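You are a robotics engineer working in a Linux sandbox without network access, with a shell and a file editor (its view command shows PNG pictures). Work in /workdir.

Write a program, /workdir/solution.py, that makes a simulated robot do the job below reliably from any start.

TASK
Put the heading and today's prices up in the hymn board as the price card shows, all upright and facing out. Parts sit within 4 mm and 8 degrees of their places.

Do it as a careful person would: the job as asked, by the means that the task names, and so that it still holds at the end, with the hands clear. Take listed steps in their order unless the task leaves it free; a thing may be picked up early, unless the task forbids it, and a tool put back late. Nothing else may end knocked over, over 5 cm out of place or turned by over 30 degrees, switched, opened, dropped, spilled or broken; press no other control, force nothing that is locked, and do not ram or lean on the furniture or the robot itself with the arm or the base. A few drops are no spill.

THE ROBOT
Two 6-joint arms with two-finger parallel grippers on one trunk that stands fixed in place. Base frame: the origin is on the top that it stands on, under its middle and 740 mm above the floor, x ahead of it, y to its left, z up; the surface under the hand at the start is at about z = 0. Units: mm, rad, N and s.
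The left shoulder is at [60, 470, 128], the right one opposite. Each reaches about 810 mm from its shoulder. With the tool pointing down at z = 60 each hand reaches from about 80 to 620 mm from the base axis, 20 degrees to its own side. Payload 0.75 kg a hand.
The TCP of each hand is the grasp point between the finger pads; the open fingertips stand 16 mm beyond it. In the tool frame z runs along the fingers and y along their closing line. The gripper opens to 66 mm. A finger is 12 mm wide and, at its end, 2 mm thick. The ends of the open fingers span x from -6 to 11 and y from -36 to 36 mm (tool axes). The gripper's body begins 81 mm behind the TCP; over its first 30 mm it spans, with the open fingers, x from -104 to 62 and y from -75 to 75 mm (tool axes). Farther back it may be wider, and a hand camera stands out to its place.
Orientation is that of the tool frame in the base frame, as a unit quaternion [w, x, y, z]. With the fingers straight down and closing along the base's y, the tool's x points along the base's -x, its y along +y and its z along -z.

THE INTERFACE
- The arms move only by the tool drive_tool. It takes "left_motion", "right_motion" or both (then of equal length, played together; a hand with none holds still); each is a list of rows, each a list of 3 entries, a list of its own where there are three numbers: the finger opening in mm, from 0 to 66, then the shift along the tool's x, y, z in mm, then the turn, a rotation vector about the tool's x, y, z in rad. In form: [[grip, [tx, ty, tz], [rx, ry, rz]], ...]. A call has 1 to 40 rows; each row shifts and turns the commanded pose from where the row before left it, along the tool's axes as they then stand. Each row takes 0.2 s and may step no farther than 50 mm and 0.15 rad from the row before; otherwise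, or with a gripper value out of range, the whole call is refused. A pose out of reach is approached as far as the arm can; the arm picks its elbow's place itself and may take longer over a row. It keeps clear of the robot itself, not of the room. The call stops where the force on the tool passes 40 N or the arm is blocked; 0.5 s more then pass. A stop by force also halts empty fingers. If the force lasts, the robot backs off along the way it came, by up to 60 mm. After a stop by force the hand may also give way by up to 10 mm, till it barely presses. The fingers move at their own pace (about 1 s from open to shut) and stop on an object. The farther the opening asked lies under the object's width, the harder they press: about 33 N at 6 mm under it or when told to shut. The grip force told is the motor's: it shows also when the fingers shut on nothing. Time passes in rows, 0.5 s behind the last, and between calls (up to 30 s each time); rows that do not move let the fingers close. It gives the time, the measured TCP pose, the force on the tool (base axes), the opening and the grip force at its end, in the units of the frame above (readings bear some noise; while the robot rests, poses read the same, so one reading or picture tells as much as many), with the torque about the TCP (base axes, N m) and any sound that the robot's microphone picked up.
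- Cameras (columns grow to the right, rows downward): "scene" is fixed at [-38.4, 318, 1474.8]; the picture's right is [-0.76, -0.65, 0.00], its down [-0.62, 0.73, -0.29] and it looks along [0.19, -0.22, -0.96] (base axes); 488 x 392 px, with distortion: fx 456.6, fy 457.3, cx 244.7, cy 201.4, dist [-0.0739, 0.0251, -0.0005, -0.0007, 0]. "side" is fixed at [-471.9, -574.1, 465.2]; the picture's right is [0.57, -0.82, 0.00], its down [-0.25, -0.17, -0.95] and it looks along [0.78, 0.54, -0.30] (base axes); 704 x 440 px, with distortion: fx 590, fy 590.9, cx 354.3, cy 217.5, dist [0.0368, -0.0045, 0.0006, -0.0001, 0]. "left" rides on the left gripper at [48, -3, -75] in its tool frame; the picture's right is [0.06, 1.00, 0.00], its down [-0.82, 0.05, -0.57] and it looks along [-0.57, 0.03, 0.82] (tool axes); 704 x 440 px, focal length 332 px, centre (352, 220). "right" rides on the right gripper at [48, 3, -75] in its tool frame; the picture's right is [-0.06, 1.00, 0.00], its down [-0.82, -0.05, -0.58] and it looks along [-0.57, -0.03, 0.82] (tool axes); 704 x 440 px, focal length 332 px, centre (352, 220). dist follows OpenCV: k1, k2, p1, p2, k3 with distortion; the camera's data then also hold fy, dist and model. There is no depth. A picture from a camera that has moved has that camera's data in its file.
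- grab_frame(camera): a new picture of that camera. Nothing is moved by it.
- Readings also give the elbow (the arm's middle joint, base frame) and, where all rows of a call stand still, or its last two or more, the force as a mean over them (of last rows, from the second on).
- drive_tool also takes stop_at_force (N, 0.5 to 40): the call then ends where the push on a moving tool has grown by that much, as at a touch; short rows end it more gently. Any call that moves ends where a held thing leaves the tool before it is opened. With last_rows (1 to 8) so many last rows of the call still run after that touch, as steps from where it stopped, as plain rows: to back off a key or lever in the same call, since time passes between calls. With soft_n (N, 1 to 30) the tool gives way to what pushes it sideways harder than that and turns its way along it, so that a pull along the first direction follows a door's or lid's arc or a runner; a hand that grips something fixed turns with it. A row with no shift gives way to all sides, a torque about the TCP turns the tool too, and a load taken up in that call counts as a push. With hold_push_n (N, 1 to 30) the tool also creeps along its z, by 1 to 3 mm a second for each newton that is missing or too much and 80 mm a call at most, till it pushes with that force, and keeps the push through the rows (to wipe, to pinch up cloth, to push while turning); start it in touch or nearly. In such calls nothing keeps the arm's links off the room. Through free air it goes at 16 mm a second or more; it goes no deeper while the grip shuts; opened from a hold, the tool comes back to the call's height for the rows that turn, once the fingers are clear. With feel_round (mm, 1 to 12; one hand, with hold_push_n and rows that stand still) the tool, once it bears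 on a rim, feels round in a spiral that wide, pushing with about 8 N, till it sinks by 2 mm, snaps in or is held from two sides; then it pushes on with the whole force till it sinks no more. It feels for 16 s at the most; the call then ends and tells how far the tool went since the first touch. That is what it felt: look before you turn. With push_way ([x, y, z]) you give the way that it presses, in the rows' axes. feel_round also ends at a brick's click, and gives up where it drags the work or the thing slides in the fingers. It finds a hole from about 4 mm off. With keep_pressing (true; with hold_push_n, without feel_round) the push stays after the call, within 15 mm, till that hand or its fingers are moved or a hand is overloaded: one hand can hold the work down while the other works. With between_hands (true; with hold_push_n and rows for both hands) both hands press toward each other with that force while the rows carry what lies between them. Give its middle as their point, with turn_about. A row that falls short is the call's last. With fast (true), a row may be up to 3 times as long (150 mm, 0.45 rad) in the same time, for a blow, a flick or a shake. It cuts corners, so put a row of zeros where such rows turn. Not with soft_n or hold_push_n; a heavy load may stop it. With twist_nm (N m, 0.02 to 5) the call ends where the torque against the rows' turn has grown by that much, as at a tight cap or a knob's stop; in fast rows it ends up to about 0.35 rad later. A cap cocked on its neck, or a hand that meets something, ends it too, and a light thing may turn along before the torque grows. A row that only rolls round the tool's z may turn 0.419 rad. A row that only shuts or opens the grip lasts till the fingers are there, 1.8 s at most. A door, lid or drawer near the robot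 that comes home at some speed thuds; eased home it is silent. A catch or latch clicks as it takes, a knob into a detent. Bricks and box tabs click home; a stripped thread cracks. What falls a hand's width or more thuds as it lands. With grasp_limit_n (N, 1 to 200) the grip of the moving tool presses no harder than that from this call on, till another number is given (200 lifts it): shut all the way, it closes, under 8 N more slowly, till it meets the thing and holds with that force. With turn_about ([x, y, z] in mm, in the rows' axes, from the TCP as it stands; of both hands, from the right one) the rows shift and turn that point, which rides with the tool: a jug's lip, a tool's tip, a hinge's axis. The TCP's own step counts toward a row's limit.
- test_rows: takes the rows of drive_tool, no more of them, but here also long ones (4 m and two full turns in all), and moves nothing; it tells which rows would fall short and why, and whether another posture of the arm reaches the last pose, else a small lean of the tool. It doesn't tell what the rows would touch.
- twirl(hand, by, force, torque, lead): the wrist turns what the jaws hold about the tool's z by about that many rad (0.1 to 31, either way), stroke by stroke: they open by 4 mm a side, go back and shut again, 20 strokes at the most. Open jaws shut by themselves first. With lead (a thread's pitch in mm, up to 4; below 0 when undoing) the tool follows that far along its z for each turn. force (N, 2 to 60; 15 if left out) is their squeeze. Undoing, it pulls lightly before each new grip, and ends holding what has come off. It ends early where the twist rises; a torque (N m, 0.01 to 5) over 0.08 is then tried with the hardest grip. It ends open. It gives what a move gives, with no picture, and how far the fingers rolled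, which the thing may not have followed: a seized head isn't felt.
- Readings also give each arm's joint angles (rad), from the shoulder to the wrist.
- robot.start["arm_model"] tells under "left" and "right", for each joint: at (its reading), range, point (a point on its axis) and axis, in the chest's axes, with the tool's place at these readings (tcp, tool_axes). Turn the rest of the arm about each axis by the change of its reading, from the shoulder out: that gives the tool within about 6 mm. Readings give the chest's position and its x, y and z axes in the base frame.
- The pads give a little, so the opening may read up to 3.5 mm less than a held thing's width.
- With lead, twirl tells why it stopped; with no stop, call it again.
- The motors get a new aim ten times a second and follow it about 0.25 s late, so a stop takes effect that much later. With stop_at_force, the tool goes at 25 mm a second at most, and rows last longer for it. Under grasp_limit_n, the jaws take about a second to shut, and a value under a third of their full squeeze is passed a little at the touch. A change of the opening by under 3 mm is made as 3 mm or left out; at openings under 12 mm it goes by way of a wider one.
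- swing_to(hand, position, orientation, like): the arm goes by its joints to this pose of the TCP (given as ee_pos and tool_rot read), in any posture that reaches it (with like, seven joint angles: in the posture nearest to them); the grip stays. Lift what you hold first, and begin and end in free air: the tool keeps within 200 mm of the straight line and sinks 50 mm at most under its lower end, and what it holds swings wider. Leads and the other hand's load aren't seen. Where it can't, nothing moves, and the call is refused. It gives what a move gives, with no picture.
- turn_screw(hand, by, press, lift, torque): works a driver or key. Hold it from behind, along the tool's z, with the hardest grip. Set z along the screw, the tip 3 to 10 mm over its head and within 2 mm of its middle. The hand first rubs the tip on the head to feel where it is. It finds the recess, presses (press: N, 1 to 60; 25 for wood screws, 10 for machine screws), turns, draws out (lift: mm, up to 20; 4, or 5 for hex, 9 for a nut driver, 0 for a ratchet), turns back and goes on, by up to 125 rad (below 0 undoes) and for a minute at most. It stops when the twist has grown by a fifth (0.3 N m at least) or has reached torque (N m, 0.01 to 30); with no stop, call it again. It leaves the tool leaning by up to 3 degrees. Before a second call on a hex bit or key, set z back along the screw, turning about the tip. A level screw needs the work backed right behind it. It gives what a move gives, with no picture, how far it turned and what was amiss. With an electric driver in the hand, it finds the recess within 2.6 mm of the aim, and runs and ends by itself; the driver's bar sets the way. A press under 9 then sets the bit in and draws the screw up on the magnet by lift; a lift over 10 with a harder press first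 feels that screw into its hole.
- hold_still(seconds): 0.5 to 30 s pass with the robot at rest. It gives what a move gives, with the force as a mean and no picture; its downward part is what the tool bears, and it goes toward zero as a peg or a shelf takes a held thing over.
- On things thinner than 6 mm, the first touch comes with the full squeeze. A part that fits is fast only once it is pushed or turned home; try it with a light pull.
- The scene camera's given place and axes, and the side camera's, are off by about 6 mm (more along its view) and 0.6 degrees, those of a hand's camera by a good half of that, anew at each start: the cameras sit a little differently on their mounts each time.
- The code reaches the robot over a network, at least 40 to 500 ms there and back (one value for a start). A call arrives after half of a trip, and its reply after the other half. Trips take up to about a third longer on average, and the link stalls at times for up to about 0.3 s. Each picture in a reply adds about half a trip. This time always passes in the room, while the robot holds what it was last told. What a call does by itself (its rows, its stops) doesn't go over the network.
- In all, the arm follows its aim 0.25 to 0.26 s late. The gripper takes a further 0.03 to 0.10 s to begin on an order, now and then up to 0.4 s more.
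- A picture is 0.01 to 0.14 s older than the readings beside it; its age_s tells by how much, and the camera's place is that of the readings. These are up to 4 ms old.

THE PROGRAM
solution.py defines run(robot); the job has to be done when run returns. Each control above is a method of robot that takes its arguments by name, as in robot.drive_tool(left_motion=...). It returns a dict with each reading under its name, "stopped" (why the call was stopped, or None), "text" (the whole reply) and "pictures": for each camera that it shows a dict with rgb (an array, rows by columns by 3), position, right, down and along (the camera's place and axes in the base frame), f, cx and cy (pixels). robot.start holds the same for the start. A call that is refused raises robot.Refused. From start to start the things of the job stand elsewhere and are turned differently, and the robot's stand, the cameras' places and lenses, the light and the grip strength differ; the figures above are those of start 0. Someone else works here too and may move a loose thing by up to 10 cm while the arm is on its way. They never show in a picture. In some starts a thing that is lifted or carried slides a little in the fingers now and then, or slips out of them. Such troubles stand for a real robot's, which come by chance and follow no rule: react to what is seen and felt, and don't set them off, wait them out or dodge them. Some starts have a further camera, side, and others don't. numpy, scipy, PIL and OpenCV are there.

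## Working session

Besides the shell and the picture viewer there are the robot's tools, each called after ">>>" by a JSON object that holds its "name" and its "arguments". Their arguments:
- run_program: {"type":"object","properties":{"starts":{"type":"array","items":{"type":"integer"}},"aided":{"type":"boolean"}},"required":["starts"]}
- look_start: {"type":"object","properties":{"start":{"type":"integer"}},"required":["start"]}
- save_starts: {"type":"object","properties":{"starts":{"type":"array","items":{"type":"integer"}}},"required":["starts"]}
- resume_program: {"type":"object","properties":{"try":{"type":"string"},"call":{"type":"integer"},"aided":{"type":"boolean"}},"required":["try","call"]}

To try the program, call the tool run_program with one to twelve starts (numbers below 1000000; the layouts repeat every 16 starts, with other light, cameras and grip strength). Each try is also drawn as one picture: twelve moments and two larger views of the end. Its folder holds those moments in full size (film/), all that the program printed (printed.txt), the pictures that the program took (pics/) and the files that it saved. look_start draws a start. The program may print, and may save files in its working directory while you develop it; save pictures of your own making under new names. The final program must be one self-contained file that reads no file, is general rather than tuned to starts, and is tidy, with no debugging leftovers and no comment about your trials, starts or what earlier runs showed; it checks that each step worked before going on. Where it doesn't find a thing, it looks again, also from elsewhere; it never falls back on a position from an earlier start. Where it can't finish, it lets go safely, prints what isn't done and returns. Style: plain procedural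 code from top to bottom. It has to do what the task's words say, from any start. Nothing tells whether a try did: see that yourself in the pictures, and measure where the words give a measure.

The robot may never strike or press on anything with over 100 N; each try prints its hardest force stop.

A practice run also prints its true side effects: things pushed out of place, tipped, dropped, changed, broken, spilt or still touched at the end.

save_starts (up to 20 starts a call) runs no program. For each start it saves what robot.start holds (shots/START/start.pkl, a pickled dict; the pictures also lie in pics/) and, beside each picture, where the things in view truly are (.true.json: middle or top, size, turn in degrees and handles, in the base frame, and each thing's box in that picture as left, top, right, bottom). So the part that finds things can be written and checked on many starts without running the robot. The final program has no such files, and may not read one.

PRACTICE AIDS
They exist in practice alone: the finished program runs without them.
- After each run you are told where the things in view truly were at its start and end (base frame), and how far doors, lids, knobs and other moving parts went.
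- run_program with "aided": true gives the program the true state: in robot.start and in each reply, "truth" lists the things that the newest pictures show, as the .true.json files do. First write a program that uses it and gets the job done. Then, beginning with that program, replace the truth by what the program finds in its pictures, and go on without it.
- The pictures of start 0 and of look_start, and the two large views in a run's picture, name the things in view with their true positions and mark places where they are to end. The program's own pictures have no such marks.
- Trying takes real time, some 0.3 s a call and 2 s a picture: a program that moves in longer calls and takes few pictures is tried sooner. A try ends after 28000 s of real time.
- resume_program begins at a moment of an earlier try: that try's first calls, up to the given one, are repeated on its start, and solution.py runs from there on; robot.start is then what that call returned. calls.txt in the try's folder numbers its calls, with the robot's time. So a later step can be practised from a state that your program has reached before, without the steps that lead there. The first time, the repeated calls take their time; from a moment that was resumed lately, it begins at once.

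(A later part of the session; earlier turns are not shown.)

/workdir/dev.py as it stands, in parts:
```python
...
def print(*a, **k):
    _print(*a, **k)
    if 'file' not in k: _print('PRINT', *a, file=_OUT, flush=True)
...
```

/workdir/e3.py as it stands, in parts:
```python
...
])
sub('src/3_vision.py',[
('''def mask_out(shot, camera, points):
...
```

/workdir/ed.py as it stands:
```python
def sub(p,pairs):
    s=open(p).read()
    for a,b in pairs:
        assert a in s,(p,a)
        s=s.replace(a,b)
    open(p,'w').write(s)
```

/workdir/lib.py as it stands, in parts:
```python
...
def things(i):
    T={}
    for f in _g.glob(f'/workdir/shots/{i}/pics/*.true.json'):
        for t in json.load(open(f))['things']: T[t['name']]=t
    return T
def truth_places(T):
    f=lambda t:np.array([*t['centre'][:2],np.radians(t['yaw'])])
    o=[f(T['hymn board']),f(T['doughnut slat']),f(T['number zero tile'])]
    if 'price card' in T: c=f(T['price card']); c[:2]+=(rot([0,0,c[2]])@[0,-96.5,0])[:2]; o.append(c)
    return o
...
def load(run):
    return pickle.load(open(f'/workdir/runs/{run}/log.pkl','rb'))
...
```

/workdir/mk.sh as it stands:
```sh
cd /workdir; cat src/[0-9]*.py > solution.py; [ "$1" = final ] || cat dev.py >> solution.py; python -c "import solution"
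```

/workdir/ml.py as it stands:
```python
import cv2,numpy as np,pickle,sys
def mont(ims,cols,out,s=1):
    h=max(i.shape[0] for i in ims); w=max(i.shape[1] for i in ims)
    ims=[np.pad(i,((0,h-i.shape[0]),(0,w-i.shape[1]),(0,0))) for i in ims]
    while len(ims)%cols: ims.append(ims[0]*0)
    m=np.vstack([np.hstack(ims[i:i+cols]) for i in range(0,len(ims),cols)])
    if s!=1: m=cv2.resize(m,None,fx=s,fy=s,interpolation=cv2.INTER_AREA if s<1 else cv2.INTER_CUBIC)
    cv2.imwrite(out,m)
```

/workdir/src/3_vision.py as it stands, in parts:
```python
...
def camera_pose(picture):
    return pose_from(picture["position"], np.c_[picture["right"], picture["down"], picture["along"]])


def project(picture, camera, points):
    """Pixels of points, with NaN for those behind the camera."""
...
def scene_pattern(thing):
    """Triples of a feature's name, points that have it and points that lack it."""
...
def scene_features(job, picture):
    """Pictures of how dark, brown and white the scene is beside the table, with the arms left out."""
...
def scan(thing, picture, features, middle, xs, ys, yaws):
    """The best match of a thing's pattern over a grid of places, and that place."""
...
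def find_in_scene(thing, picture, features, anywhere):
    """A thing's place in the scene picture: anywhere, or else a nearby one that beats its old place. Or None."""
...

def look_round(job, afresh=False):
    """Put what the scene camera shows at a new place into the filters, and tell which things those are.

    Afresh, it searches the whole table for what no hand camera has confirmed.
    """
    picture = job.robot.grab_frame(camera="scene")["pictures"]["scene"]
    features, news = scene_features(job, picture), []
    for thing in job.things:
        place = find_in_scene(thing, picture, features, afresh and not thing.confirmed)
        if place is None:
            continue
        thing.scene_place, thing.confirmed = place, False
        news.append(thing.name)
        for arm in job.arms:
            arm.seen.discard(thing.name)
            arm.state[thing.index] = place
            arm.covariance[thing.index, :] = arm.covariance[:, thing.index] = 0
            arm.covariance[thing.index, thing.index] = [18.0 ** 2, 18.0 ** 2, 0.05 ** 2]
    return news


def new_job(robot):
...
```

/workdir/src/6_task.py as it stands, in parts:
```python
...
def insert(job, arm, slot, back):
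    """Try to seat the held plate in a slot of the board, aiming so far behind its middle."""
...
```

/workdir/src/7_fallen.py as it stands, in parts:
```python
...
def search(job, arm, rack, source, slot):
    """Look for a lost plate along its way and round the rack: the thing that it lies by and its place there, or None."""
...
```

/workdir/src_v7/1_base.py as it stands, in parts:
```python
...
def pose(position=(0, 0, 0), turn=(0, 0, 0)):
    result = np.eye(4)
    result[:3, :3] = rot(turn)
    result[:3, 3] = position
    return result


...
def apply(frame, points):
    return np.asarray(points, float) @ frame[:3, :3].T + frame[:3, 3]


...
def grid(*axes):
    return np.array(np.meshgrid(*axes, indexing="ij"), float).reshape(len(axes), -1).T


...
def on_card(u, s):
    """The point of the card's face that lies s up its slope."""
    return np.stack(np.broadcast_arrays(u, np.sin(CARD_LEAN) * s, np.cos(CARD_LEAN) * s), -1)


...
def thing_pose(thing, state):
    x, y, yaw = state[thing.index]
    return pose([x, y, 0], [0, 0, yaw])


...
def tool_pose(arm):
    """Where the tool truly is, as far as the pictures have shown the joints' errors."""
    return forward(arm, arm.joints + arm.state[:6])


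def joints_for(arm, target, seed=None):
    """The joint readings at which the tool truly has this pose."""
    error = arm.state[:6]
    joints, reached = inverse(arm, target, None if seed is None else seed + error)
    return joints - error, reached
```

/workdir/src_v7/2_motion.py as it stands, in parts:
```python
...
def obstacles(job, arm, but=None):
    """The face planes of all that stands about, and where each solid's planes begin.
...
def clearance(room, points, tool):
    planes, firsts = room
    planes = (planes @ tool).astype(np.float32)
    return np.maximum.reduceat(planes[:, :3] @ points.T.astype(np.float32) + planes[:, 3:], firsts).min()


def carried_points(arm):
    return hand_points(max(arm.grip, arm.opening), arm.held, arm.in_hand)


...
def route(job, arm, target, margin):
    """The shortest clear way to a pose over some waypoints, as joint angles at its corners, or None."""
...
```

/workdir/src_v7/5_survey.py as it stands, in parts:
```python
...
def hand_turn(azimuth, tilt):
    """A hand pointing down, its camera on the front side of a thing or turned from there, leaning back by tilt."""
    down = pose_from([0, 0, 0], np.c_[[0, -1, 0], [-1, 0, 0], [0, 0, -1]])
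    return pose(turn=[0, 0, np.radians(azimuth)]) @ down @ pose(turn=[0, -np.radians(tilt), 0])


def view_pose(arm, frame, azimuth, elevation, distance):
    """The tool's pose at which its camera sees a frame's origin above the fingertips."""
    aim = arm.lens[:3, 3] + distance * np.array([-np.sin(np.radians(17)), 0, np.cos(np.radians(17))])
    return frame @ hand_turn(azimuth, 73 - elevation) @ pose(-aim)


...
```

```bash
cd /workdir && sed -n 1,18p runs/036_start222/calls.txt | cut -c1-60 | tr '\n' ';'; echo; cat > /tmp/t.py <<'E'
import sys,os; sys.path.insert(0,'/workdir'); os.chdir('/workdir')
from lib import *
from PIL import Image
start=pickle.load(open('shots/14/start.pkl','rb')); job=new_job(SimpleNamespace(start=start)); ims=[]
for a in job.arms: a.joints=joints_for(a,pose([15,a.side*235,290])@hand_turn(90+a.side*80,12))[0]
for n in ('003','010','011','019'):
    p=json.load(open(f'runs/036_start222/pics/{n}_scene.json')); p['rgb']=np.array(Image.open(f'runs/036_start222/pics/{n}_scene.png').convert('RGB')); ims.append(p['rgb'][:,:,::-1].copy())
    if n=='003': continue
    job.robot.grab_frame=lambda camera:{'pictures':{'scene':p}}
    print(n,look_round(job,True),[None if t.scene_place is None else (t.scene_place*[1,1,57.3]).round() for t in job.things])
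    arm=job.arms[0]; frame=thing_pose(job.board,arm.state)@pose([-70,-20,90]); room,pts=obstacles(job,arm),carried_points(arm)
    print('  own clearance %.0f'%clearance(room,pts,tool_pose(arm)),[sum(clearance(room,pts,t)>25 and joints_for(arm,t)[1] and route(job,arm,t,25) is not None for t in [view_pose(arm,frame,*v) for v in grid([-az],el,[300,270,240,330])]) for az,el in ((90,(58,50,42)),(55,(55,48,40)),(75,(42,35)))])
mont(ims,4,'v/m.png')
E
OMP_NUM_THREADS=1 python /tmp/t.py
```

```text
1 1.1 s swing_to;2 2.1 s swing_to;3 2.2 s grab_frame;4 9.7 s drive_tool;5 10.5 s swing_to;6 15.8 s drive_tool;7 16.6 s swing_to;8 16.7 s grab_frame;9 17.8 s grab_frame;10 19.5 s drive_tool;11 20.3 s swing_to;12 21.1 s drive_tool;13 22.2 s drive_tool;14 23.1 s swing_to;15 23.9 s drive_tool;16 23.9 s grab_frame;17 29.2 s drive_tool;18 30.0 s swing_to;
010 ['hymn board', 'slat rack', 'number rack', 'price card'] [array([ 525., -308.,  -89.]), array([282., 305., -73.]), array([ 245., -302.,  -56.]), array([ 498., -332.,  -89.])]
  own clearance 118 [np.int64(0), 0, 0]
011 ['hymn board', 'slat rack', 'number rack', 'price card'] [array([252.,   0., -92.]), array([282., 305., -73.]), array([ 245., -302.,  -56.]), array([ 498., -332.,  -89.])]
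  own clearance 118 [np.int64(10), 12, 8]
019 ['hymn board', 'slat rack', 'number rack', 'price card'] [array([252.,   2., -92.]), array([282., 305., -73.]), array([ 245., -302.,  -56.]), array([ 498., -332.,  -90.])]
  own clearance 118 [np.int64(10), 12, 8]
```

View /workdir/v/m.png

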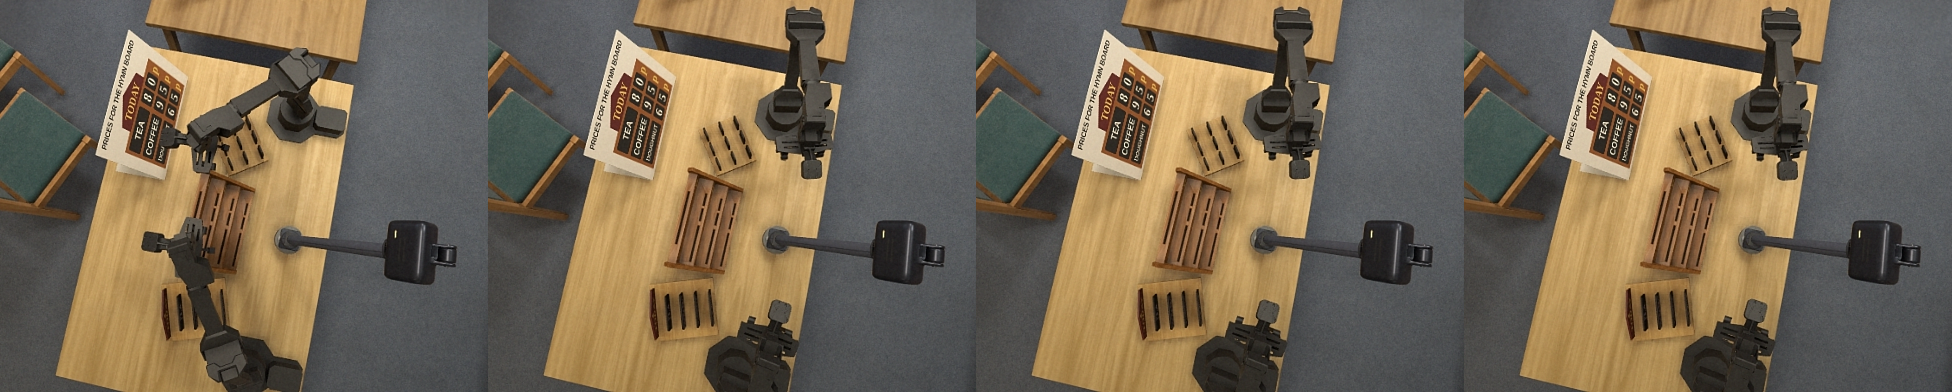

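```bash
cd /workdir && python - <<'E'
from ed import sub
sub('src/3_vision.py',[('''    Afresh, it searches the whole table for what no hand camera has confirmed.
    """
    picture = job.robot.grab_frame(camera="scene")["pictures"]["scene"]
    features, news = scene_features(job, picture), []
    for thing in job.things:
        place = find_in_scene(thing, picture, features, afresh and not thing.confirmed)
''','''    Afresh, it searches the whole table for what no hand camera has confirmed. The card comes first
    and is then left out, as it bears a picture of the board.
    """
    picture = job.robot.grab_frame(camera="scene")["pictures"]["scene"]
    features, news = scene_features(job, picture), []
    for thing in (job.card, job.board, job.slats, job.tiles):
        if thing is job.board and job.card.scene_place is not None:
            leave_out_card(job, picture, features)
        place = find_in_scene(thing, picture, features, afresh and not thing.confirmed)
'''),
('''def look_round(job, afresh=False):''','''def leave_out_card(job, picture, features):
    x, y, yaw = job.card.scene_place
    corners = apply(pose([x, y, 0], [0, 0, yaw]), on_card(np.array([-170, 170, 170, -170]), np.array([15, 15, 280, 280])))
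    for image in features.values():
        cv2.fillConvexPoly(image, np.int32(project(picture, camera_pose(picture), corners)), np.nan)


def look_round(job, afresh=False):''')])
E
cat > t_margin.py <<'E'
from lib import *
import sys,lib,re
from PIL import Image
start=pickle.load(open('shots/14/start.pkl','rb'))
dirs=sorted(d for d in _g.glob('runs/0[23][0-9]_start*') if int(d[5:8])>=25)
for d in dirs[int(sys.argv[1])::2]:
    s=int(d.split('start')[1]); fs=sorted(_g.glob(d+'/pics/*_scene.png'))
    if len(fs)<3: continue
    job=new_job(SimpleNamespace(start=start))
    for a in job.arms: a.joints=joints_for(a,pose([15,a.side*235,290])@hand_turn(90+a.side*80,12))[0]
    p=json.load(open(fs[2][:-3]+'json')); p['rgb']=np.array(Image.open(fs[2]).convert('RGB'))
    P=truth_places(things(s%16)); F=scene_features(job,p); out=''
    yaws=np.radians(np.arange(-150,-29,4))
    def both(thing,T):
        side={"slat rack":1,"number rack":-1}.get(thing.name,0)
        xs,ys=np.arange(40,720,5.0),np.arange(-600 if side<1 else -50,600 if side>-1 else 50,5.0)
        cube=[]; um=np.unravel_index
        class Z:  # capture the score cube
            pass
        z=np.zeros
        def zeros(shape,*a,**k):
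            r=z(shape,*a,**k)
            if isinstance(shape,tuple) and len(shape)==3: cube.append(r)
            return r
        np.zeros=zeros
        try: sc,pl=scan(thing,p,F,[300,300*side,-np.pi/2],xs,ys,yaws)
        finally: np.zeros=z
        S=cube[0].max(0)/len(scene_pattern(thing)); far=np.hypot(*np.meshgrid(xs-T[0],ys-T[1],indexing='ij'))>130
        return S[~far].max(),S[far].max(),pl
    if len(P)>3: c=both(job.card,P[3]); out+='card %.2f/%.2f '%c[:2]; pl=c[2]
    else: pl=find_in_scene(job.card,p,F,True); out+='card ----/---- '
    job.card.scene_place=pl
    out+='board0 %.2f/%.2f '%both(job.board,P[0])[:2]
    leave_out_card(job,p,F)
    for t,T in zip(job.things[:3],P): out+='%s %.2f/%.2f '%(t.name[:4],*both(t,T)[:2])
    print(d[5:],out,flush=True)
E
(OMP_NUM_THREADS=1 timeout 560 python t_margin.py 0 > /tmp/r0.txt 2>&1 & OMP_NUM_THREADS=1 timeout 560 python t_margin.py 1 > /tmp/r1.txt 2>&1; wait); cat /tmp/r0.txt /tmp/r1.txt > /tmp/m.txt; python - <<'E'
import re
L=[l for l in open('/tmp/m.txt')]; print(len(L),[l for l in L if 'board0' not in l][:6])
for key in ('card','board0','hymn','slat','numb'):
    r=sorted((float(m[1])-float(m[2]),l.split()[0],m[1],m[2]) for l in L for m in [re.search(key+r' (-?\d\.\d+)/(-?\d\.\d+)',l)] if m)
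    print(key,len(r),'least true',min(x[2] for x in r),'worst margins',[(b,c,d) for a,b,c,d in r[:5]])
E
```

```text
10 ['Traceback (most recent call last):\n', '  File "/workdir/t_margin.py", line 5, in <module>\n', "    dirs=sorted(d for d in _g.glob('runs/0[23][0-9]_start*') if int(d[5:8])>=25)\n", '                           ^^\n', "NameError: name '_g' is not defined\n", 'Traceback (most recent call last):\n']Traceback (most recent call last):
  File "<stdin>", line 5, in <module>
ValueError: min() iterable argument is empty
```

```bash
cd /workdir && ls && cat t_margin.py && diff -r src src_v7; cat /tmp/t.py; cat /tmp/meas.py
```

```text
V.pkl
V2.pkl
an1.py
an2.py
an3.py
ba0.py
blobs.py
card.py
dev.py
dev.txt
dev_collect.py
dev_drop.py
dev_force.py
dev_slip.py
e2.py
e3.py
ed.py
final_v5.py
final_v7.py
fing.py
fitb.py
fitb2.py
kin.py
lib.py
mk.sh
mkd.sh
ml.py
mont.py
mv.py
pics
reach.py
rep.py
rep2.py
repd.sh
runs
scene2.pkl
shots
solution.py
src
src_v1
src_v2
src_v3
src_v4
src_v5
src_v6
src_v7
start0
t_a.py
t_b.py
t_ba.py
t_c.py
t_card.py
t_cov.py
t_d0.py
t_d1.py
t_d2.py
t_d3.py
t_d4.py
t_d5.py
t_d6.py
t_f.py
t_g.py
t_g2.py
t_geo.py
t_h.py
t_lens.py
t_m.py
t_margin.py
t_p.py
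t_park.py
t_r.py
t_re.py
t_reach.py
t_reach2.py
t_reach3.py
t_rim.py
t_rk.py
t_scene.py
t_scene2.py
t_sight.py
t_slides.py
t_track.py
t_v.py
t_w.py
t_x.py
v
from lib import *
import sys,lib,re
from PIL import Image
start=pickle.load(open('shots/14/start.pkl','rb'))
dirs=sorted(d for d in _g.glob('runs/0[23][0-9]_start*') if int(d[5:8])>=25)
for d in dirs[int(sys.argv[1])::2]:
    s=int(d.split('start')[1]); fs=sorted(_g.glob(d+'/pics/*_scene.png'))
    if len(fs)<3: continue
    job=new_job(SimpleNamespace(start=start))
    for a in job.arms: a.joints=joints_for(a,pose([15,a.side*235,290])@hand_turn(90+a.side*80,12))[0]
    p=json.load(open(fs[2][:-3]+'json')); p['rgb']=np.array(Image.open(fs[2]).convert('RGB'))
    P=truth_places(things(s%16)); F=scene_features(job,p); out=''
    yaws=np.radians(np.arange(-150,-29,4))
    def both(thing,T):
        side={"slat rack":1,"number rack":-1}.get(thing.name,0)
        xs,ys=np.arange(40,720,5.0),np.arange(-600 if side<1 else -50,600 if side>-1 else 50,5.0)
        cube=[]; um=np.unravel_index
        class Z:  # capture the score cube
            pass
        z=np.zeros
        def zeros(shape,*a,**k):
            r=z(shape,*a,**k)
            if isinstance(shape,tuple) and len(shape)==3: cube.append(r)
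            return r
        np.zeros=zeros
        try: sc,pl=scan(thing,p,F,[300,300*side,-np.pi/2],xs,ys,yaws)
        finally: np.zeros=z
        S=cube[0].max(0)/len(scene_pattern(thing)); far=np.hypot(*np.meshgrid(xs-T[0],ys-T[1],indexing='ij'))>130
        return S[~far].max(),S[far].max(),pl
    if len(P)>3: c=both(job.card,P[3]); out+='card %.2f/%.2f '%c[:2]; pl=c[2]
    else: pl=find_in_scene(job.card,p,F,True); out+='card ----/---- '
    job.card.scene_place=pl
    out+='board0 %.2f/%.2f '%both(job.board,P[0])[:2]
    leave_out_card(job,p,F)
    for t,T in zip(job.things[:3],P): out+='%s %.2f/%.2f '%(t.name[:4],*both(t,T)[:2])
    print(d[5:],out,flush=True)
diff -r src/3_vision.py src_v7/3_vision.py
389,395d388
< def leave_out_card(job, picture, features):
<     x, y, yaw = job.card.scene_place
<     corners = apply(pose([x, y, 0], [0, 0, yaw]), on_card(np.array([-170, 170, 170, -170]), np.array([15, 15, 280, 280])))
<     for image in features.values():
<         cv2.fillConvexPoly(image, np.int32(project(picture, camera_pose(picture), corners)), np.nan)
< 
< 
399,400c392
<     Afresh, it searches the whole table for what no hand camera has confirmed. The card comes first
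<     and is then left out, as it bears a picture of the board.
---
>     Afresh, it searches the whole table for what no hand camera has confirmed.
404,406c396
<     for thing in (job.card, job.board, job.slats, job.tiles):
<         if thing is job.board and job.card.scene_place is not None:
<             leave_out_card(job, picture, features)
---
>     for thing in job.things:
import sys,os; sys.path.insert(0,'/workdir'); os.chdir('/workdir')
from lib import *
from PIL import Image
start=pickle.load(open('shots/14/start.pkl','rb')); job=new_job(SimpleNamespace(start=start)); ims=[]
for a in job.arms: a.joints=joints_for(a,pose([15,a.side*235,290])@hand_turn(90+a.side*80,12))[0]
for n in ('003','010','011','019'):
    p=json.load(open(f'runs/036_start222/pics/{n}_scene.json')); p['rgb']=np.array(Image.open(f'runs/036_start222/pics/{n}_scene.png').convert('RGB')); ims.append(p['rgb'][:,:,::-1].copy())
    if n=='003': continue
    job.robot.grab_frame=lambda camera:{'pictures':{'scene':p}}
    print(n,look_round(job,True),[None if t.scene_place is None else (t.scene_place*[1,1,57.3]).round() for t in job.things])
    arm=job.arms[0]; frame=thing_pose(job.board,arm.state)@pose([-70,-20,90]); room,pts=obstacles(job,arm),carried_points(arm)
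    print('  own clearance %.0f'%clearance(room,pts,tool_pose(arm)),[sum(clearance(room,pts,t)>25 and joints_for(arm,t)[1] and route(job,arm,t,25) is not None for t in [view_pose(arm,frame,*v) for v in grid([-az],el,[300,270,240,330])]) for az,el in ((90,(58,50,42)),(55,(55,48,40)),(75,(42,35)))])
mont(ims,4,'v/m.png')
import numpy as np
# board; heading; tea 8 0; coffee 9 5; doughnut 6 5   (x y z yaw) from the "truly, at the end" lines
R={
210:"264 46 -91|339 44 212 -91|290 117 148 -91|288 20 148 -91|287 -31 148 -91|239 118 96 -91|238 20 96 -91|238 -31 96 -91|189 118 44 -91|188 22 44 -91|188 -31 44 -91",
211:"338 60 -88|413 63 212 -88|360 133 148 -88|364 36 148 -88|366 -16 148 -88|310 131 96 -88|314 34 96 -88|316 -18 96 -88|260 128 44 -88|264 32 44 -88|266 -20 44 -88",
212:"325 55 -86|399 61 212 -86|344 128 148 -86|351 31 148 -86|355 -20 148 -86|295 125 96 -86|302 29 96 -85|306 -24 96 -86|245 120 44 -86|252 25 44 -86|256 -27 44 -86",
213:"243 95 -99|317 83 212 -99|279 162 148 -100|264 67 148 -99|255 15 148 -99|230 170 96 -99|214 75 96 -99|206 24 96 -99|180 178 44 -100|165 83 44 -99|157 31 44 -99",
214:"251 52 -87|327 55 212 -87|272 125 148 -87|278 28 148 -87|281 -23 148 -87|222 122 96 -87|228 25 96 -87|231 -26 96 -87|173 119 44 -87|179 22 44 -87|181 -29 44 -87",
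215:"188 108 -83|263 117 212 -83|205 182 148 -84|216 86 148 -83|222 35 148 -83|155 177 96 -83|166 81 96 -83|173 29 96 -83|106 170 44 -83|117 75 44 -83|123 22 44 -83",
216:"309 -59 -94|384 -63 212 -94|338 12 148 -94|333 -86 148 -93|330 -137 148 -93|289 15 96 -94|283 -81 96 -93|280 -133 96 -93|239 17 44 -94|233 -80 44 -93|230 -131 44 -93",
217:"258 55 -94|333 50 212 -94|287 126 148 -94|281 28 148 -94|278 -22 148 -94|237 128 96 -94|231 31 96 -93|228 -20 96 -94|187 131 44 -94|181 35 44 -94|178 -17 44 -94",
218:"322 -16 -90|396 -16 212 -90|347 56 148 -90|347 -41 148 -90|346 -93 148 -90|297 55 96 -90|297 -42 96 -90|297 -93 96 -90|247 55 44 -90|247 -42 44 -90|246 -94 44 -90",
219:"330 52 -81|403 64 212 -81|343 127 148 -82|358 30 148 -81|366 -21 148 -82|295 119 96 -81|308 23 96 -81|316 -28 96 -81|245 111 44 -81|259 16 44 -81|267 -35 44 -81",
220:"282 -44 -84|357 -36 212 -84|299 30 148 -84|310 -67 148 -84|315 -118 148 -83|249 24 96 -84|260 -72 96 -84|266 -124 96 -84|199 18 44 -84|211 -78 44 -84|217 -130 44 -83",
221:"282 50 -95|356 45 212 -95|313 120 148 -95|305 23 148 -95|299 -29 148 -95|264 125 96 -95|255 28 96 -95|250 -23 96 -95|213 128 44 -95|205 32 44 -95|201 -20 44 -95"}
W=[(0,75,212)]+[(u,v,z) for v,z in((25,148),(-25,96),(-75,44)) for u in(-72,25,77)]
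for s,t in R.items():
    b,*P=[np.array(x.split(),float) for x in t.split('|')]; a=np.radians(b[2]); M=np.array([[np.cos(a),np.sin(a)],[-np.sin(a),np.cos(a)]])
    e=[np.linalg.norm(np.r_[M@(p[:2]-b[:2]),p[2]]-w) for p,w in zip(P,W)]
    print(s,'worst %.1f mm, %.0f deg'%(max(e),max(abs(p[3]-b[2]) for p in P)))
```

```bash
cd /workdir && sed -i '1a import glob as _g' t_margin.py && cat lib.py && sed -n 300,440p src/3_vision.py; (OMP_NUM_THREADS=1 python t_margin.py 0 > /tmp/r0.txt 2>&1 & OMP_NUM_THREADS=1 python t_margin.py 1 > /tmp/r1.txt 2>&1; wait); cat /tmp/r0.txt /tmp/r1.txt
```

```text
import glob as _g
exec(''.join(open(f).read() for f in sorted(_g.glob('/workdir/src/[0-9]*.py'))))
import pickle,json,time
from ml import mont
np.set_printoptions(linewidth=200,suppress=True,precision=2)
def things(i):
    T={}
    for f in _g.glob(f'/workdir/shots/{i}/pics/*.true.json'):
        for t in json.load(open(f))['things']: T[t['name']]=t
    return T
def truth_places(T):
    f=lambda t:np.array([*t['centre'][:2],np.radians(t['yaw'])])
    o=[f(T['hymn board']),f(T['doughnut slat']),f(T['number zero tile'])]
    if 'price card' in T: c=f(T['price card']); c[:2]+=(rot([0,0,c[2]])@[0,-96.5,0])[:2]; o.append(c)
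    return o
def overlay(job,thing,arm,shot,s=1):
    im=cv2.resize(shot.picture['rgb'][:,:,::-1],None,fx=s,fy=s,interpolation=cv2.INTER_CUBIC).copy()
    e=thing_edges(thing,arm,shot,camera_in(thing,arm,shot,arm.state)); off,f=edge_offsets(shot.red,e,2)
    for x,o,ok,sg in zip(e.pixels,off,f,e.signed): cv2.circle(im,tuple(int(v) for v in((x+.5)*s-.5)*16),14,((0,255,0) if sg else (255,255,0)) if ok and abs(o)<1.5 else (0,0,255),-1,cv2.LINE_AA,4)
    return im
def load(run):
    return pickle.load(open(f'/workdir/runs/{run}/log.pkl','rb'))
def restore(l):
    import copy
    job=SimpleNamespace(**copy.deepcopy(l['before'])); arm=job.arms[l['arm']]; th=job.things[l['thing']]
    p=dict(l['picture'],rgb=cv2.imdecode(l['png'],1))
    arm.joints=l['joints']; return job,th,arm,new_shot(arm,p)
def show(run,ks,cols=2,out='/workdir/v/m.png',s=1):
    L=load(run); ims=[]
    for k in ks:
        job,th,arm,shot=restore(L[k]); arm.state=L[k]['state']; im=overlay(job,th,arm,shot); cv2.putText(im,str(k),(5,430),0,.7,(255,255,255),2); ims.append(im)
    mont(ims,cols,out,s)
def held_img(l,in_hand=None,x0=250,x1=450,s=1.4):
    job,th,arm,shot=restore(l)
    im=cv2.resize(np.uint8(255*(shot.picture['rgb'][:,:,::-1]/255)**.6),None,fx=s,fy=s)
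    cam=inv(l['in_hand'] if in_hand is None else in_hand)@eye_pose(arm,arm.state)
    e=edge_points(shot.picture,cam,silhouette(PLATES[arm.held],cam[:3,3],1)); e=only(e,sample(shot.free,e.pixels)>.9); off,f=edge_offsets(shot.red,e,2)
    for x,o,ok in zip(e.pixels,off,f): cv2.circle(im,tuple(int(v) for v in((x+.5)*s-.5)*16),20,(0,255,0) if ok and abs(o)<1.5 else (0,0,255),-1,cv2.LINE_AA,4)
    return im[:,int(x0*s):int(x1*s)].copy()
def plate_shot(l):
    job=SimpleNamespace(**l['before']); p=dict(l['picture'],rgb=cv2.imdecode(l['png'],1))
    shot=new_shot(job.arms[0],p); shot.free=cv2.imdecode(l['free'],0).astype(float); return job,shot
def plate_img(l,found=None,s=3,label=''):
    job,shot=plate_shot(l); P=found if found is not None else l['found'] if l['found'] is not None else l['expected']
    cam=inv(P)@l['camera']; tp=inv(P)
    e=visible_edges(shot,cam,l['lines'],[moved(b,tp) for b in l['others']],[])
    im=np.uint8(255*(shot.picture['rgb'][:,:,::-1]/255)**.7); im[...,0]=np.where(shot.free<.5,np.minimum(255,im[...,0].astype(int)+40),im[...,0])
    im=cv2.resize(im,None,fx=s,fy=s,interpolation=cv2.INTER_CUBIC)
    off,f=edge_offsets(shot.red,e,2) if len(e.pixels) else ([],[])
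    for x,o,ok in zip(e.pixels,off,f): cv2.circle(im,tuple(int(v) for v in((x+.5)*s-.5)*16),24,(0,255,0) if ok and abs(o)<1.5 else (0,0,255),-1,cv2.LINE_AA,4)
    c=project(shot.picture,cam,[0,0,35])*s; w={'tile':52,'slat':104,'heading':104}[l['kind']]*s; h=62*s
    im=cv2.getRectSubPix(im,(2*w,2*h),(float(c[0]),float(c[1])))
    cv2.putText(im,label,(4,18),0,.6,(255,255,0),2); return im
def plates(run,ks=None,s=2,W=1880,out='/workdir/v/m.png'):
    L=load(run); ims=[plate_img(l,s=s,label='%d%s'%(k,'' if l['found'] is not None else ' X')) for k,l in enumerate(L) if l['thing']<0 and (ks is None or k in ks)]
    rows=[[]]
    for im in ims:
        if sum(i.shape[1] for i in rows[-1])+im.shape[1]>W: rows.append([])
        rows[-1].append(im)
    cv2.imwrite(out,np.vstack([np.pad(np.hstack(r),((0,0),(0,W-sum(i.shape[1] for i in r)),(0,0))) for r in rows]))
def ring(half_u, half_v, z, centre_v=0):
    return np.r_[grid([-half_u, half_u], np.linspace(-half_v, half_v, 14) + centre_v, [z]),
                 grid(np.linspace(-half_u, half_u, 14), [centre_v - half_v, centre_v + half_v], [z])]


def scene_pattern(thing):
    """Triples of a feature's name, points that have it and points that lack it."""
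    if thing.name == "price card":
        margin = np.r_[grid([-195, -180, 180, 195], np.arange(20, 290, 30)), grid(np.arange(-160, 161, 40), [292])]
        panel = np.r_[grid([-160, 160], np.arange(27, 210, 30)), grid(np.arange(-140, 141, 35), [21, 82, 142, 202])]
        around = np.r_[grid([-225, 225], np.arange(20, 290, 30)), grid(np.arange(-200, 201, 40), [-20])]
        return [("white", on_card(*margin.T), on_card(*np.r_[panel, around].T))]
    marks, gaps = [], []
    for slot in thing.slots:
        half = PLATE_SIZE[slot.kind][0] / 2 - 5
        across = np.linspace(-half, half, int(half / 8) + 2)
        marks.append(apply(slot.frame, grid(across, [0], [32, 56] if slot.filled else [SLOT_DEPTH])))
        gaps.append(apply(slot.frame, grid(across, [-11, 11, 20, 30], [SLOT_DEPTH])))
    marks, gaps = np.concatenate(marks), np.concatenate(gaps)
    if thing.name == "hymn board":
        treads = np.concatenate([grid(np.linspace(-138, 138, 12), [v + 4, v + 28], [z])
                                 for v, z in zip(TREAD_FRONT, TREAD_Z)])
        return [("dark", marks, gaps), ("brown", treads, ring(170, 105, 0))]
    half_u, half_v = thing.solids[0].points.max(0)[:2]
    return [("dark", marks, np.r_[gaps, ring(half_u, half_v, 18), ring(half_u + 15, half_v + 15, 0)])]


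def scene_features(job, picture):
    """Pictures of how dark, brown and white the scene is beside the table, with the arms left out."""
    camera = camera_pose(picture)
    rgb = blur(picture["rgb"], 0.7) + 1
    table = project(picture, camera, grid(np.arange(50, 600, 20), np.arange(-450, 451, 20), [0]))
    colours = np.array([sample(rgb[..., k], table) for k in range(3)]).T
    rgb /= np.median(colours[colours[:, 0] >= np.percentile(colours[:, 0], 60)], 0)
    features = {"dark": np.clip(1.6 * (0.8 - rgb[..., 0]), 0, 1),
                "brown": np.clip((0.96 - rgb[..., 1] / rgb[..., 0]) / 0.12, 0, 1) * (rgb[..., 0] > 0.3),
                "white": np.clip((rgb[..., 2] / rgb[..., 0] - 1.1) / 0.4, 0, 1) * np.clip(5 * rgb[..., 0] - 3, 0, 1)}
    covered = np.zeros(rgb.shape[:2], np.uint8)
    for arm in job.arms:
        tool, _, points = links(arm, arm.joints)
        chain = np.r_[points, [apply(tool, [0, 0, -60])]]
        for a, b in zip(chain, chain[1:]):
            ends = np.int32(project(picture, camera, [a, b]))
            cv2.line(covered, tuple(ends[0]), tuple(ends[1]), 1, int(90 * picture["f"] / np.linalg.norm(a - camera[:3, 3])))
    return {name: np.where(covered, np.nan, image).astype(np.float32) for name, image in features.items()}


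def scan(thing, picture, features, middle, xs, ys, yaws):
    """The best match of a thing's pattern over a grid of places, and that place."""
    camera = camera_pose(picture)
    pitch, margin = xs[1] - xs[0], int(300 / (xs[1] - xs[0]))
    plane = grid(*[values[0] + pitch * np.arange(-margin, len(values) + margin) for values in (xs, ys)])
    eye = apply(inv(pose([*middle[:2], 0], [0, 0, middle[2]])), camera[:3, 3])
    layers, scores = {}, np.zeros((len(yaws), len(xs), len(ys)), np.float32)
    for name, marks, gaps in scene_pattern(thing):
        gaps = gaps[first_hit(plates_in(thing) + thing.solids[4:], eye, gaps - eye) > 0.999]
        for points, sign in ((marks, 1), (gaps, -1)):
            for z in set(points[:, 2]):
                if (name, z) not in layers:
                    seen = sample(features[name], project(picture, camera, np.c_[plane, np.full(len(plane), z)]), np.nan)
                    layers[name, z] = np.nan_to_num(seen, nan=0.2).reshape(len(xs) + 2 * margin, -1)
            for score, yaw in zip(scores, yaws):
                cells = np.rint(apply(pose(turn=[0, 0, yaw]), points)[:, :2] / pitch).astype(int) + margin
                total = sum(layers[name, z][i:i + len(xs), j:j + len(ys)] for (i, j), z in zip(cells, points[:, 2]))
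                score += total * (sign / len(points))
    k, i, j = np.unravel_index(scores.argmax(), scores.shape)
    return scores.max() / len(scene_pattern(thing)), np.array([xs[i], ys[j], yaws[k]])


def scan_near(thing, picture, features, place, shift, pitch, turn, step):
    near = np.arange(-shift, shift + 0.1, pitch)
    return scan(thing, picture, features, place, place[0] + near, place[1] + near,
                place[2] + np.radians(np.arange(-turn, turn + 0.1, step)))


def find_in_scene(thing, picture, features, anywhere):
    """A thing's place in the scene picture: anywhere, or else a nearby one that beats its old place. Or None."""
    if anywhere:
        side = {"slat rack": 1, "number rack": -1}.get(thing.name, 0)
        xs, ys = np.arange(40, 720, 5.0), np.arange(-600 if side < 1 else -50, 600 if side > -1 else 50, 5.0)
        _, place = scan(thing, picture, features, [300, 300 * side, -np.pi / 2], xs, ys, np.radians(np.arange(-150, -29, 4)))
        least = 0.2
    else:
        _, place = scan_near(thing, picture, features, thing.scene_place, 120, 5, 32, 4)
        least = max(0.15, scan_near(thing, picture, features, thing.scene_place, 7.5, 2.5, 3, 1.5)[0]) + 0.15
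    score, place = scan_near(thing, picture, features, place, 15, 2.5, 6, 1)
    return place if score > least else None


def leave_out_card(job, picture, features):
    x, y, yaw = job.card.scene_place
    corners = apply(pose([x, y, 0], [0, 0, yaw]), on_card(np.array([-170, 170, 170, -170]), np.array([15, 15, 280, 280])))
    for image in features.values():
        cv2.fillConvexPoly(image, np.int32(project(picture, camera_pose(picture), corners)), np.nan)


def look_round(job, afresh=False):
    """Put what the scene camera shows at a new place into the filters, and tell which things those are.

    Afresh, it searches the whole table for what no hand camera has confirmed. The card comes first
    and is then left out, as it bears a picture of the board.
    """
    picture = job.robot.grab_frame(camera="scene")["pictures"]["scene"]
    features, news = scene_features(job, picture), []
    for thing in (job.card, job.board, job.slats, job.tiles):
        if thing is job.board and job.card.scene_place is not None:
            leave_out_card(job, picture, features)
        place = find_in_scene(thing, picture, features, afresh and not thing.confirmed)
        if place is None:
            continue
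        thing.scene_place, thing.confirmed = place, False
        news.append(thing.name)
        for arm in job.arms:
            arm.seen.discard(thing.name)
            arm.state[thing.index] = place
            arm.covariance[thing.index, :] = arm.covariance[:, thing.index] = 0
            arm.covariance[thing.index, thing.index] = [18.0 ** 2, 18.0 ** 2, 0.05 ** 2]
    return news


def new_job(robot):
    job = SimpleNamespace(robot=robot, arms=[new_arm(robot.start, "left"), new_arm(robot.start, "right")], failures=0)
    job.board = board_model(9)
    job.slats = rack_model("slat rack", 12, (200, 230), [("slat", 0, v) for v in (-100, -50, 0, 50)] + [("heading", 0, 100)])
    job.tiles = rack_model("number rack", 15, (190, 160), [("tile", u, v) for v in (-60, 0, 60) for u in (-60, 0, 60)])
    job.slats.behind = job.tiles.behind = job.board
    job.card = card_model(18)
    job.things = [job.board, job.slats, job.tiles, job.card]
    job.fixed = [solid(grid([-900, 900], [-900, 900], [-100, 0])), solid(grid([-52, 52], [-52, 52], [0, 65])),
                 solid(np.r_[grid([-40, 40], [-36, 36], [65, 100]), grid([-240, -175], [-30, 30], [700])])]
    job.fixed += [solid(grid([-20, 140], arm.points[0, 1] + [-80, 80], [0, 20])) for arm in job.arms]
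    job.fixed += [solid(grid([10, 110], arm.points[0, 1] + [-50, 50], [0, 160])) for arm in job.arms]
    return job

025_start100 card 0.96/0.40 board0 0.47/0.25 hymn 0.47/0.24 slat 0.65/0.21 numb 0.47/0.23 
025_start102 card 0.85/0.55 board0 0.35/0.21 hymn 0.33/0.19 slat 0.49/0.28 numb 0.54/0.25 
025_start106 card 0.85/0.29 board0 0.47/0.22 hymn 0.46/0.22 slat 0.61/0.26 numb 0.51/0.29 
025_start108 card ----/---- board0 0.48/0.23 hymn 0.48/0.22 slat 0.54/0.28 numb 0.49/0.31 
025_start111 card ----/---- board0 0.38/0.24 hymn 0.38/0.24 slat 0.63/0.25 numb 0.73/0.28 
025_start113 card ----/---- board0 0.33/0.23 hymn 0.33/0.19 slat 0.66/0.26 numb 0.64/0.28 
026_start103 card 0.94/0.36 board0 0.35/0.21 hymn 0.35/0.21 slat 0.55/0.24 numb 0.57/0.23 
026_start112 card 0.93/0.38 board0 0.37/0.23 hymn 0.37/0.17 slat 0.71/0.27 numb 0.63/0.31 
026_start155 card ----/---- board0 0.43/0.22 hymn 0.43/0.22 slat 0.59/0.23 numb 0.45/0.26 
027_start114 card ----/---- board0 0.45/0.24 hymn 0.45/0.21 slat 0.63/0.25 numb 0.60/0.31 
027_start117 card ----/---- board0 0.43/0.23 hymn 0.43/0.23 slat 0.66/0.26 numb 0.66/0.28 
027_start119 card 0.92/0.35 board0 0.37/0.28 hymn 0.37/0.23 slat 0.62/0.29 numb 0.63/0.27 
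027_start121 card 0.89/0.30 board0 0.40/0.24 hymn 0.40/0.24 slat 0.45/0.27 numb 0.48/0.26 
028_start123 card ----/---- board0 0.38/0.24 hymn 0.38/0.21 slat 0.64/0.25 numb 0.65/0.32 
028_start125 card ----/---- board0 0.66/0.34 hymn 0.66/0.34 slat 0.61/0.32 numb 0.75/0.25 
028_start128 card 0.87/0.36 board0 0.51/0.26 hymn 0.51/0.24 slat 0.55/0.32 numb 0.61/0.38 
029_start200 card 0.95/0.38 board0 0.56/0.31 hymn 0.56/0.31 slat 0.40/0.30 numb 0.53/0.26 
029_start202 card 0.95/0.38 board0 0.48/0.26 hymn 0.48/0.23 slat 0.48/0.26 numb 0.53/0.29 
029_start204 card ----/---- board0 0.40/0.25 hymn 0.40/0.18 slat 0.69/0.30 numb 0.64/0.39 
029_start206 card 0.95/0.37 board0 0.39/0.24 hymn 0.39/0.22 slat 0.61/0.27 numb 0.60/0.33 
029_start208 card 0.86/0.35 board0 0.52/0.25 hymn 0.52/0.25 slat 0.65/0.26 numb 0.60/0.27 
030_start204 card ----/---- board0 0.40/0.25 hymn 0.40/0.18 slat 0.69/0.30 numb 0.64/0.39 
031_start132 card 0.90/0.34 board0 0.30/0.23 hymn 0.30/0.20 slat 0.60/0.35 numb 0.68/0.41 
032_start134 card 0.91/0.40 board0 0.40/0.24 hymn 0.40/0.24 slat 0.58/0.24 numb 0.64/0.42 
032_start136 card 0.95/0.45 board0 0.44/0.25 hymn 0.44/0.25 slat 0.71/0.40 numb 0.67/0.26 
033_start136 card 0.95/0.45 board0 0.44/0.25 hymn 0.44/0.25 slat 0.71/0.40 numb 0.67/0.26 
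033_start142 card 0.96/0.39 board0 0.40/0.22 hymn 0.40/0.21 slat 0.55/0.28 numb 0.63/0.28 
034_start144 card 0.91/0.41 board0 0.34/0.23 hymn 0.34/0.19 slat 0.71/0.26 numb 0.67/0.31 
034_start146 card ----/---- board0 0.43/0.23 hymn 0.43/0.23 slat 0.62/0.25 numb 0.60/0.25 
034_start149 card ----/---- board0 0.40/0.23 hymn 0.40/0.22 slat 0.64/0.25 numb 0.66/0.29 
035_start210 card ----/---- board0 0.46/0.26 hymn 0.46/0.24 slat 0.57/0.21 numb 0.61/0.34 
035_start212 card 0.88/0.37 board0 0.51/0.23 hymn 0.51/0.22 slat 0.63/0.27 numb 0.59/0.21 
035_start214 card 0.80/0.37 board0 0.42/0.26 hymn 0.42/0.26 slat 0.63/0.25 numb 0.57/0.32 
035_start216 card 0.91/0.38 board0 0.42/0.23 hymn 0.42/0.23 slat 0.69/0.28 numb 0.63/0.26 
035_start218 card 0.91/0.36 board0 0.40/0.24 hymn 0.40/0.24 slat 0.67/0.31 numb 0.62/0.28 
035_start220 card ----/---- board0 0.61/0.31 hymn 0.61/0.31 slat 0.58/0.31 numb 0.55/0.24 
036_start222 card 0.91/0.33 board0 0.30/0.30 hymn 0.30/0.19 slat 0.60/0.23 numb 0.66/0.42 
036_start224 card 0.89/0.39 board0 0.35/0.22 hymn 0.35/0.18 slat 0.66/0.26 numb 0.52/0.29 
025_start101 card ----/---- board0 0.67/0.32 hymn 0.67/0.32 slat 0.55/0.41 numb 0.73/0.26 
025_start103 card 0.94/0.36 board0 0.35/0.21 hymn 0.35/0.21 slat 0.55/0.24 numb 0.57/0.23 
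025_start107 card ----/---- board0 0.43/0.22 hymn 0.43/0.21 slat 0.66/0.29 numb 0.62/0.21 
025_start110 card 0.94/0.36 board0 0.38/0.24 hymn 0.38/0.22 slat 0.59/0.32 numb 0.59/0.29 
025_start112 card 0.92/0.38 board0 0.37/0.23 hymn 0.37/0.17 slat 0.71/0.27 numb 0.63/0.31 
025_start147 card ----/---- board0 0.60/0.34 hymn 0.60/0.34 slat 0.55/0.36 numb 0.76/0.24 
026_start107 card ----/---- board0 0.43/0.22 hymn 0.43/0.21 slat 0.66/0.29 numb 0.62/0.21 
026_start113 card ----/---- board0 0.34/0.23 hymn 0.34/0.19 slat 0.66/0.26 numb 0.64/0.28 
026_start30 card 0.95/0.36 board0 0.41/0.23 hymn 0.41/0.21 slat 0.59/0.27 numb 0.64/0.31 
027_start115 card ----/---- board0 0.49/0.26 hymn 0.49/0.24 slat 0.68/0.26 numb 0.72/0.25 
027_start118 card 0.90/0.41 board0 0.40/0.22 hymn 0.40/0.20 slat 0.58/0.22 numb 0.63/0.37 
027_start120 card 0.91/0.37 board0 0.56/0.25 hymn 0.56/0.24 slat 0.51/0.27 numb 0.50/0.28 
027_start122 card 0.89/0.34 board0 0.39/0.24 hymn 0.39/0.23 slat 0.55/0.24 numb 0.54/0.41 
028_start124 card ----/---- board0 0.42/0.21 hymn 0.42/0.20 slat 0.71/0.26 numb 0.61/0.25 
028_start127 card ----/---- board0 0.67/0.34 hymn 0.67/0.34 slat 0.57/0.29 numb 0.77/0.25 
028_start129 card ----/---- board0 0.39/0.26 hymn 0.39/0.26 slat 0.65/0.28 numb 0.68/0.33 
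029_start201 card 0.95/0.38 board0 0.43/0.23 hymn 0.43/0.23 slat 0.61/0.20 numb 0.55/0.25 
029_start203 card ----/---- board0 0.49/0.27 hymn 0.49/0.27 slat 0.63/0.28 numb 0.44/0.22 
029_start205 card ----/---- board0 0.62/0.38 hymn 0.62/0.38 slat 0.56/0.31 numb 0.70/0.25 
029_start207 card ----/---- board0 0.43/0.22 hymn 0.43/0.22 slat 0.64/0.27 numb 0.71/0.26 
029_start209 card ----/---- board0 0.37/0.25 hymn 0.37/0.25 slat 0.66/0.29 numb 0.71/0.32 
031_start131 card ----/---- board0 0.51/0.26 hymn 0.51/0.26 slat 0.65/0.28 numb 0.76/0.29 
031_start133 card ----/---- board0 0.63/0.38 hymn 0.63/0.38 slat 0.62/0.43 numb 0.78/0.28 
032_start135 card 0.89/0.35 board0 0.40/0.25 hymn 0.40/0.25 slat 0.58/0.24 numb 0.65/0.27 
032_start137 card 0.95/0.38 board0 0.42/0.23 hymn 0.42/0.23 slat 0.59/0.27 numb 0.45/0.27 
033_start141 card ----/---- board0 0.57/0.30 hymn 0.57/0.30 slat 0.48/0.28 numb 0.60/0.25 
033_start143 card ----/---- board0 0.42/0.23 hymn 0.42/0.23 slat 0.65/0.25 numb 0.70/0.26 
034_start145 card ----/---- board0 0.36/0.23 hymn 0.36/0.23 slat 0.68/0.26 numb 0.71/0.30 
034_start148 card 0.88/0.33 board0 0.33/0.22 hymn 0.33/0.17 slat 0.55/0.23 numb 0.62/0.27 
034_start150 card 0.88/0.41 board0 0.36/0.24 hymn 0.36/0.20 slat 0.60/0.23 numb 0.68/0.36 
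035_start211 card ----/---- board0 0.70/0.49 hymn 0.70/0.49 slat 0.61/0.40 numb 0.84/0.29 
035_start213 card ----/---- board0 0.39/0.24 hymn 0.39/0.23 slat 0.65/0.30 numb 0.60/0.25 
035_start215 card 0.96/0.38 board0 0.51/0.23 hymn 0.51/0.23 slat 0.56/0.25 numb 0.62/0.22 
035_start217 card 0.87/0.31 board0 0.36/0.26 hymn 0.36/0.20 slat 0.52/0.25 numb 0.60/0.33 
035_start219 card ----/---- board0 0.39/0.22 hymn 0.39/0.22 slat 0.67/0.31 numb 0.57/0.24 
035_start221 card ----/---- board0 0.43/0.27 hymn 0.43/0.27 slat 0.68/0.37 numb 0.71/0.35 
036_start223 card ----/---- board0 0.64/0.34 hymn 0.64/0.34 slat 0.68/0.36 numb 0.87/0.31 
036_start225 card ----/---- board0 0.41/0.23 hymn 0.41/0.23 slat 0.67/0.26 numb 0.67/0.26 
```

```bash
cd /workdir && OMP_NUM_THREADS=1 python /tmp/t.py; sh mk.sh final; wc solution.py; diff final_v7.py solution.py; python -m pyflakes solution.py 2>&1 | head
```

```text
010 ['price card', 'hymn board', 'slat rack', 'number rack'] [array([252.,   0., -92.]), array([282., 305., -73.]), array([ 245., -302.,  -56.]), array([ 498., -332.,  -89.])]
  own clearance 118 [np.int64(10), 12, 8]
011 ['price card', 'hymn board', 'slat rack', 'number rack'] [array([252.,   0., -92.]), array([282., 305., -73.]), array([ 245., -302.,  -56.]), array([ 498., -332.,  -89.])]
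  own clearance 118 [np.int64(10), 12, 8]
019 ['price card', 'hymn board', 'slat rack', 'number rack'] [array([252.,   2., -92.]), array([282., 305., -73.]), array([ 245., -302.,  -56.]), array([ 498., -332.,  -90.])]
  own clearance 118 [np.int64(10), 12, 8]
 1710 10601 83202 solution.py
921a922,928
> def leave_out_card(job, picture, features):
>     x, y, yaw = job.card.scene_place
>     corners = apply(pose([x, y, 0], [0, 0, yaw]), on_card(np.array([-170, 170, 170, -170]), np.array([15, 15, 280, 280])))
>     for image in features.values():
>         cv2.fillConvexPoly(image, np.int32(project(picture, camera_pose(picture), corners)), np.nan)
> 
> 
925c932,933
<     Afresh, it searches the whole table for what no hand camera has confirmed.
---
>     Afresh, it searches the whole table for what no hand camera has confirmed. The card comes first
>     and is then left out, as it bears a picture of the board.
929c937,939
<     for thing in job.things:
---
>     for thing in (job.card, job.board, job.slats, job.tiles):
>         if thing is job.board and job.card.scene_place is not None:
>             leave_out_card(job, picture, features)
python3.13: No module named pyflakes
```

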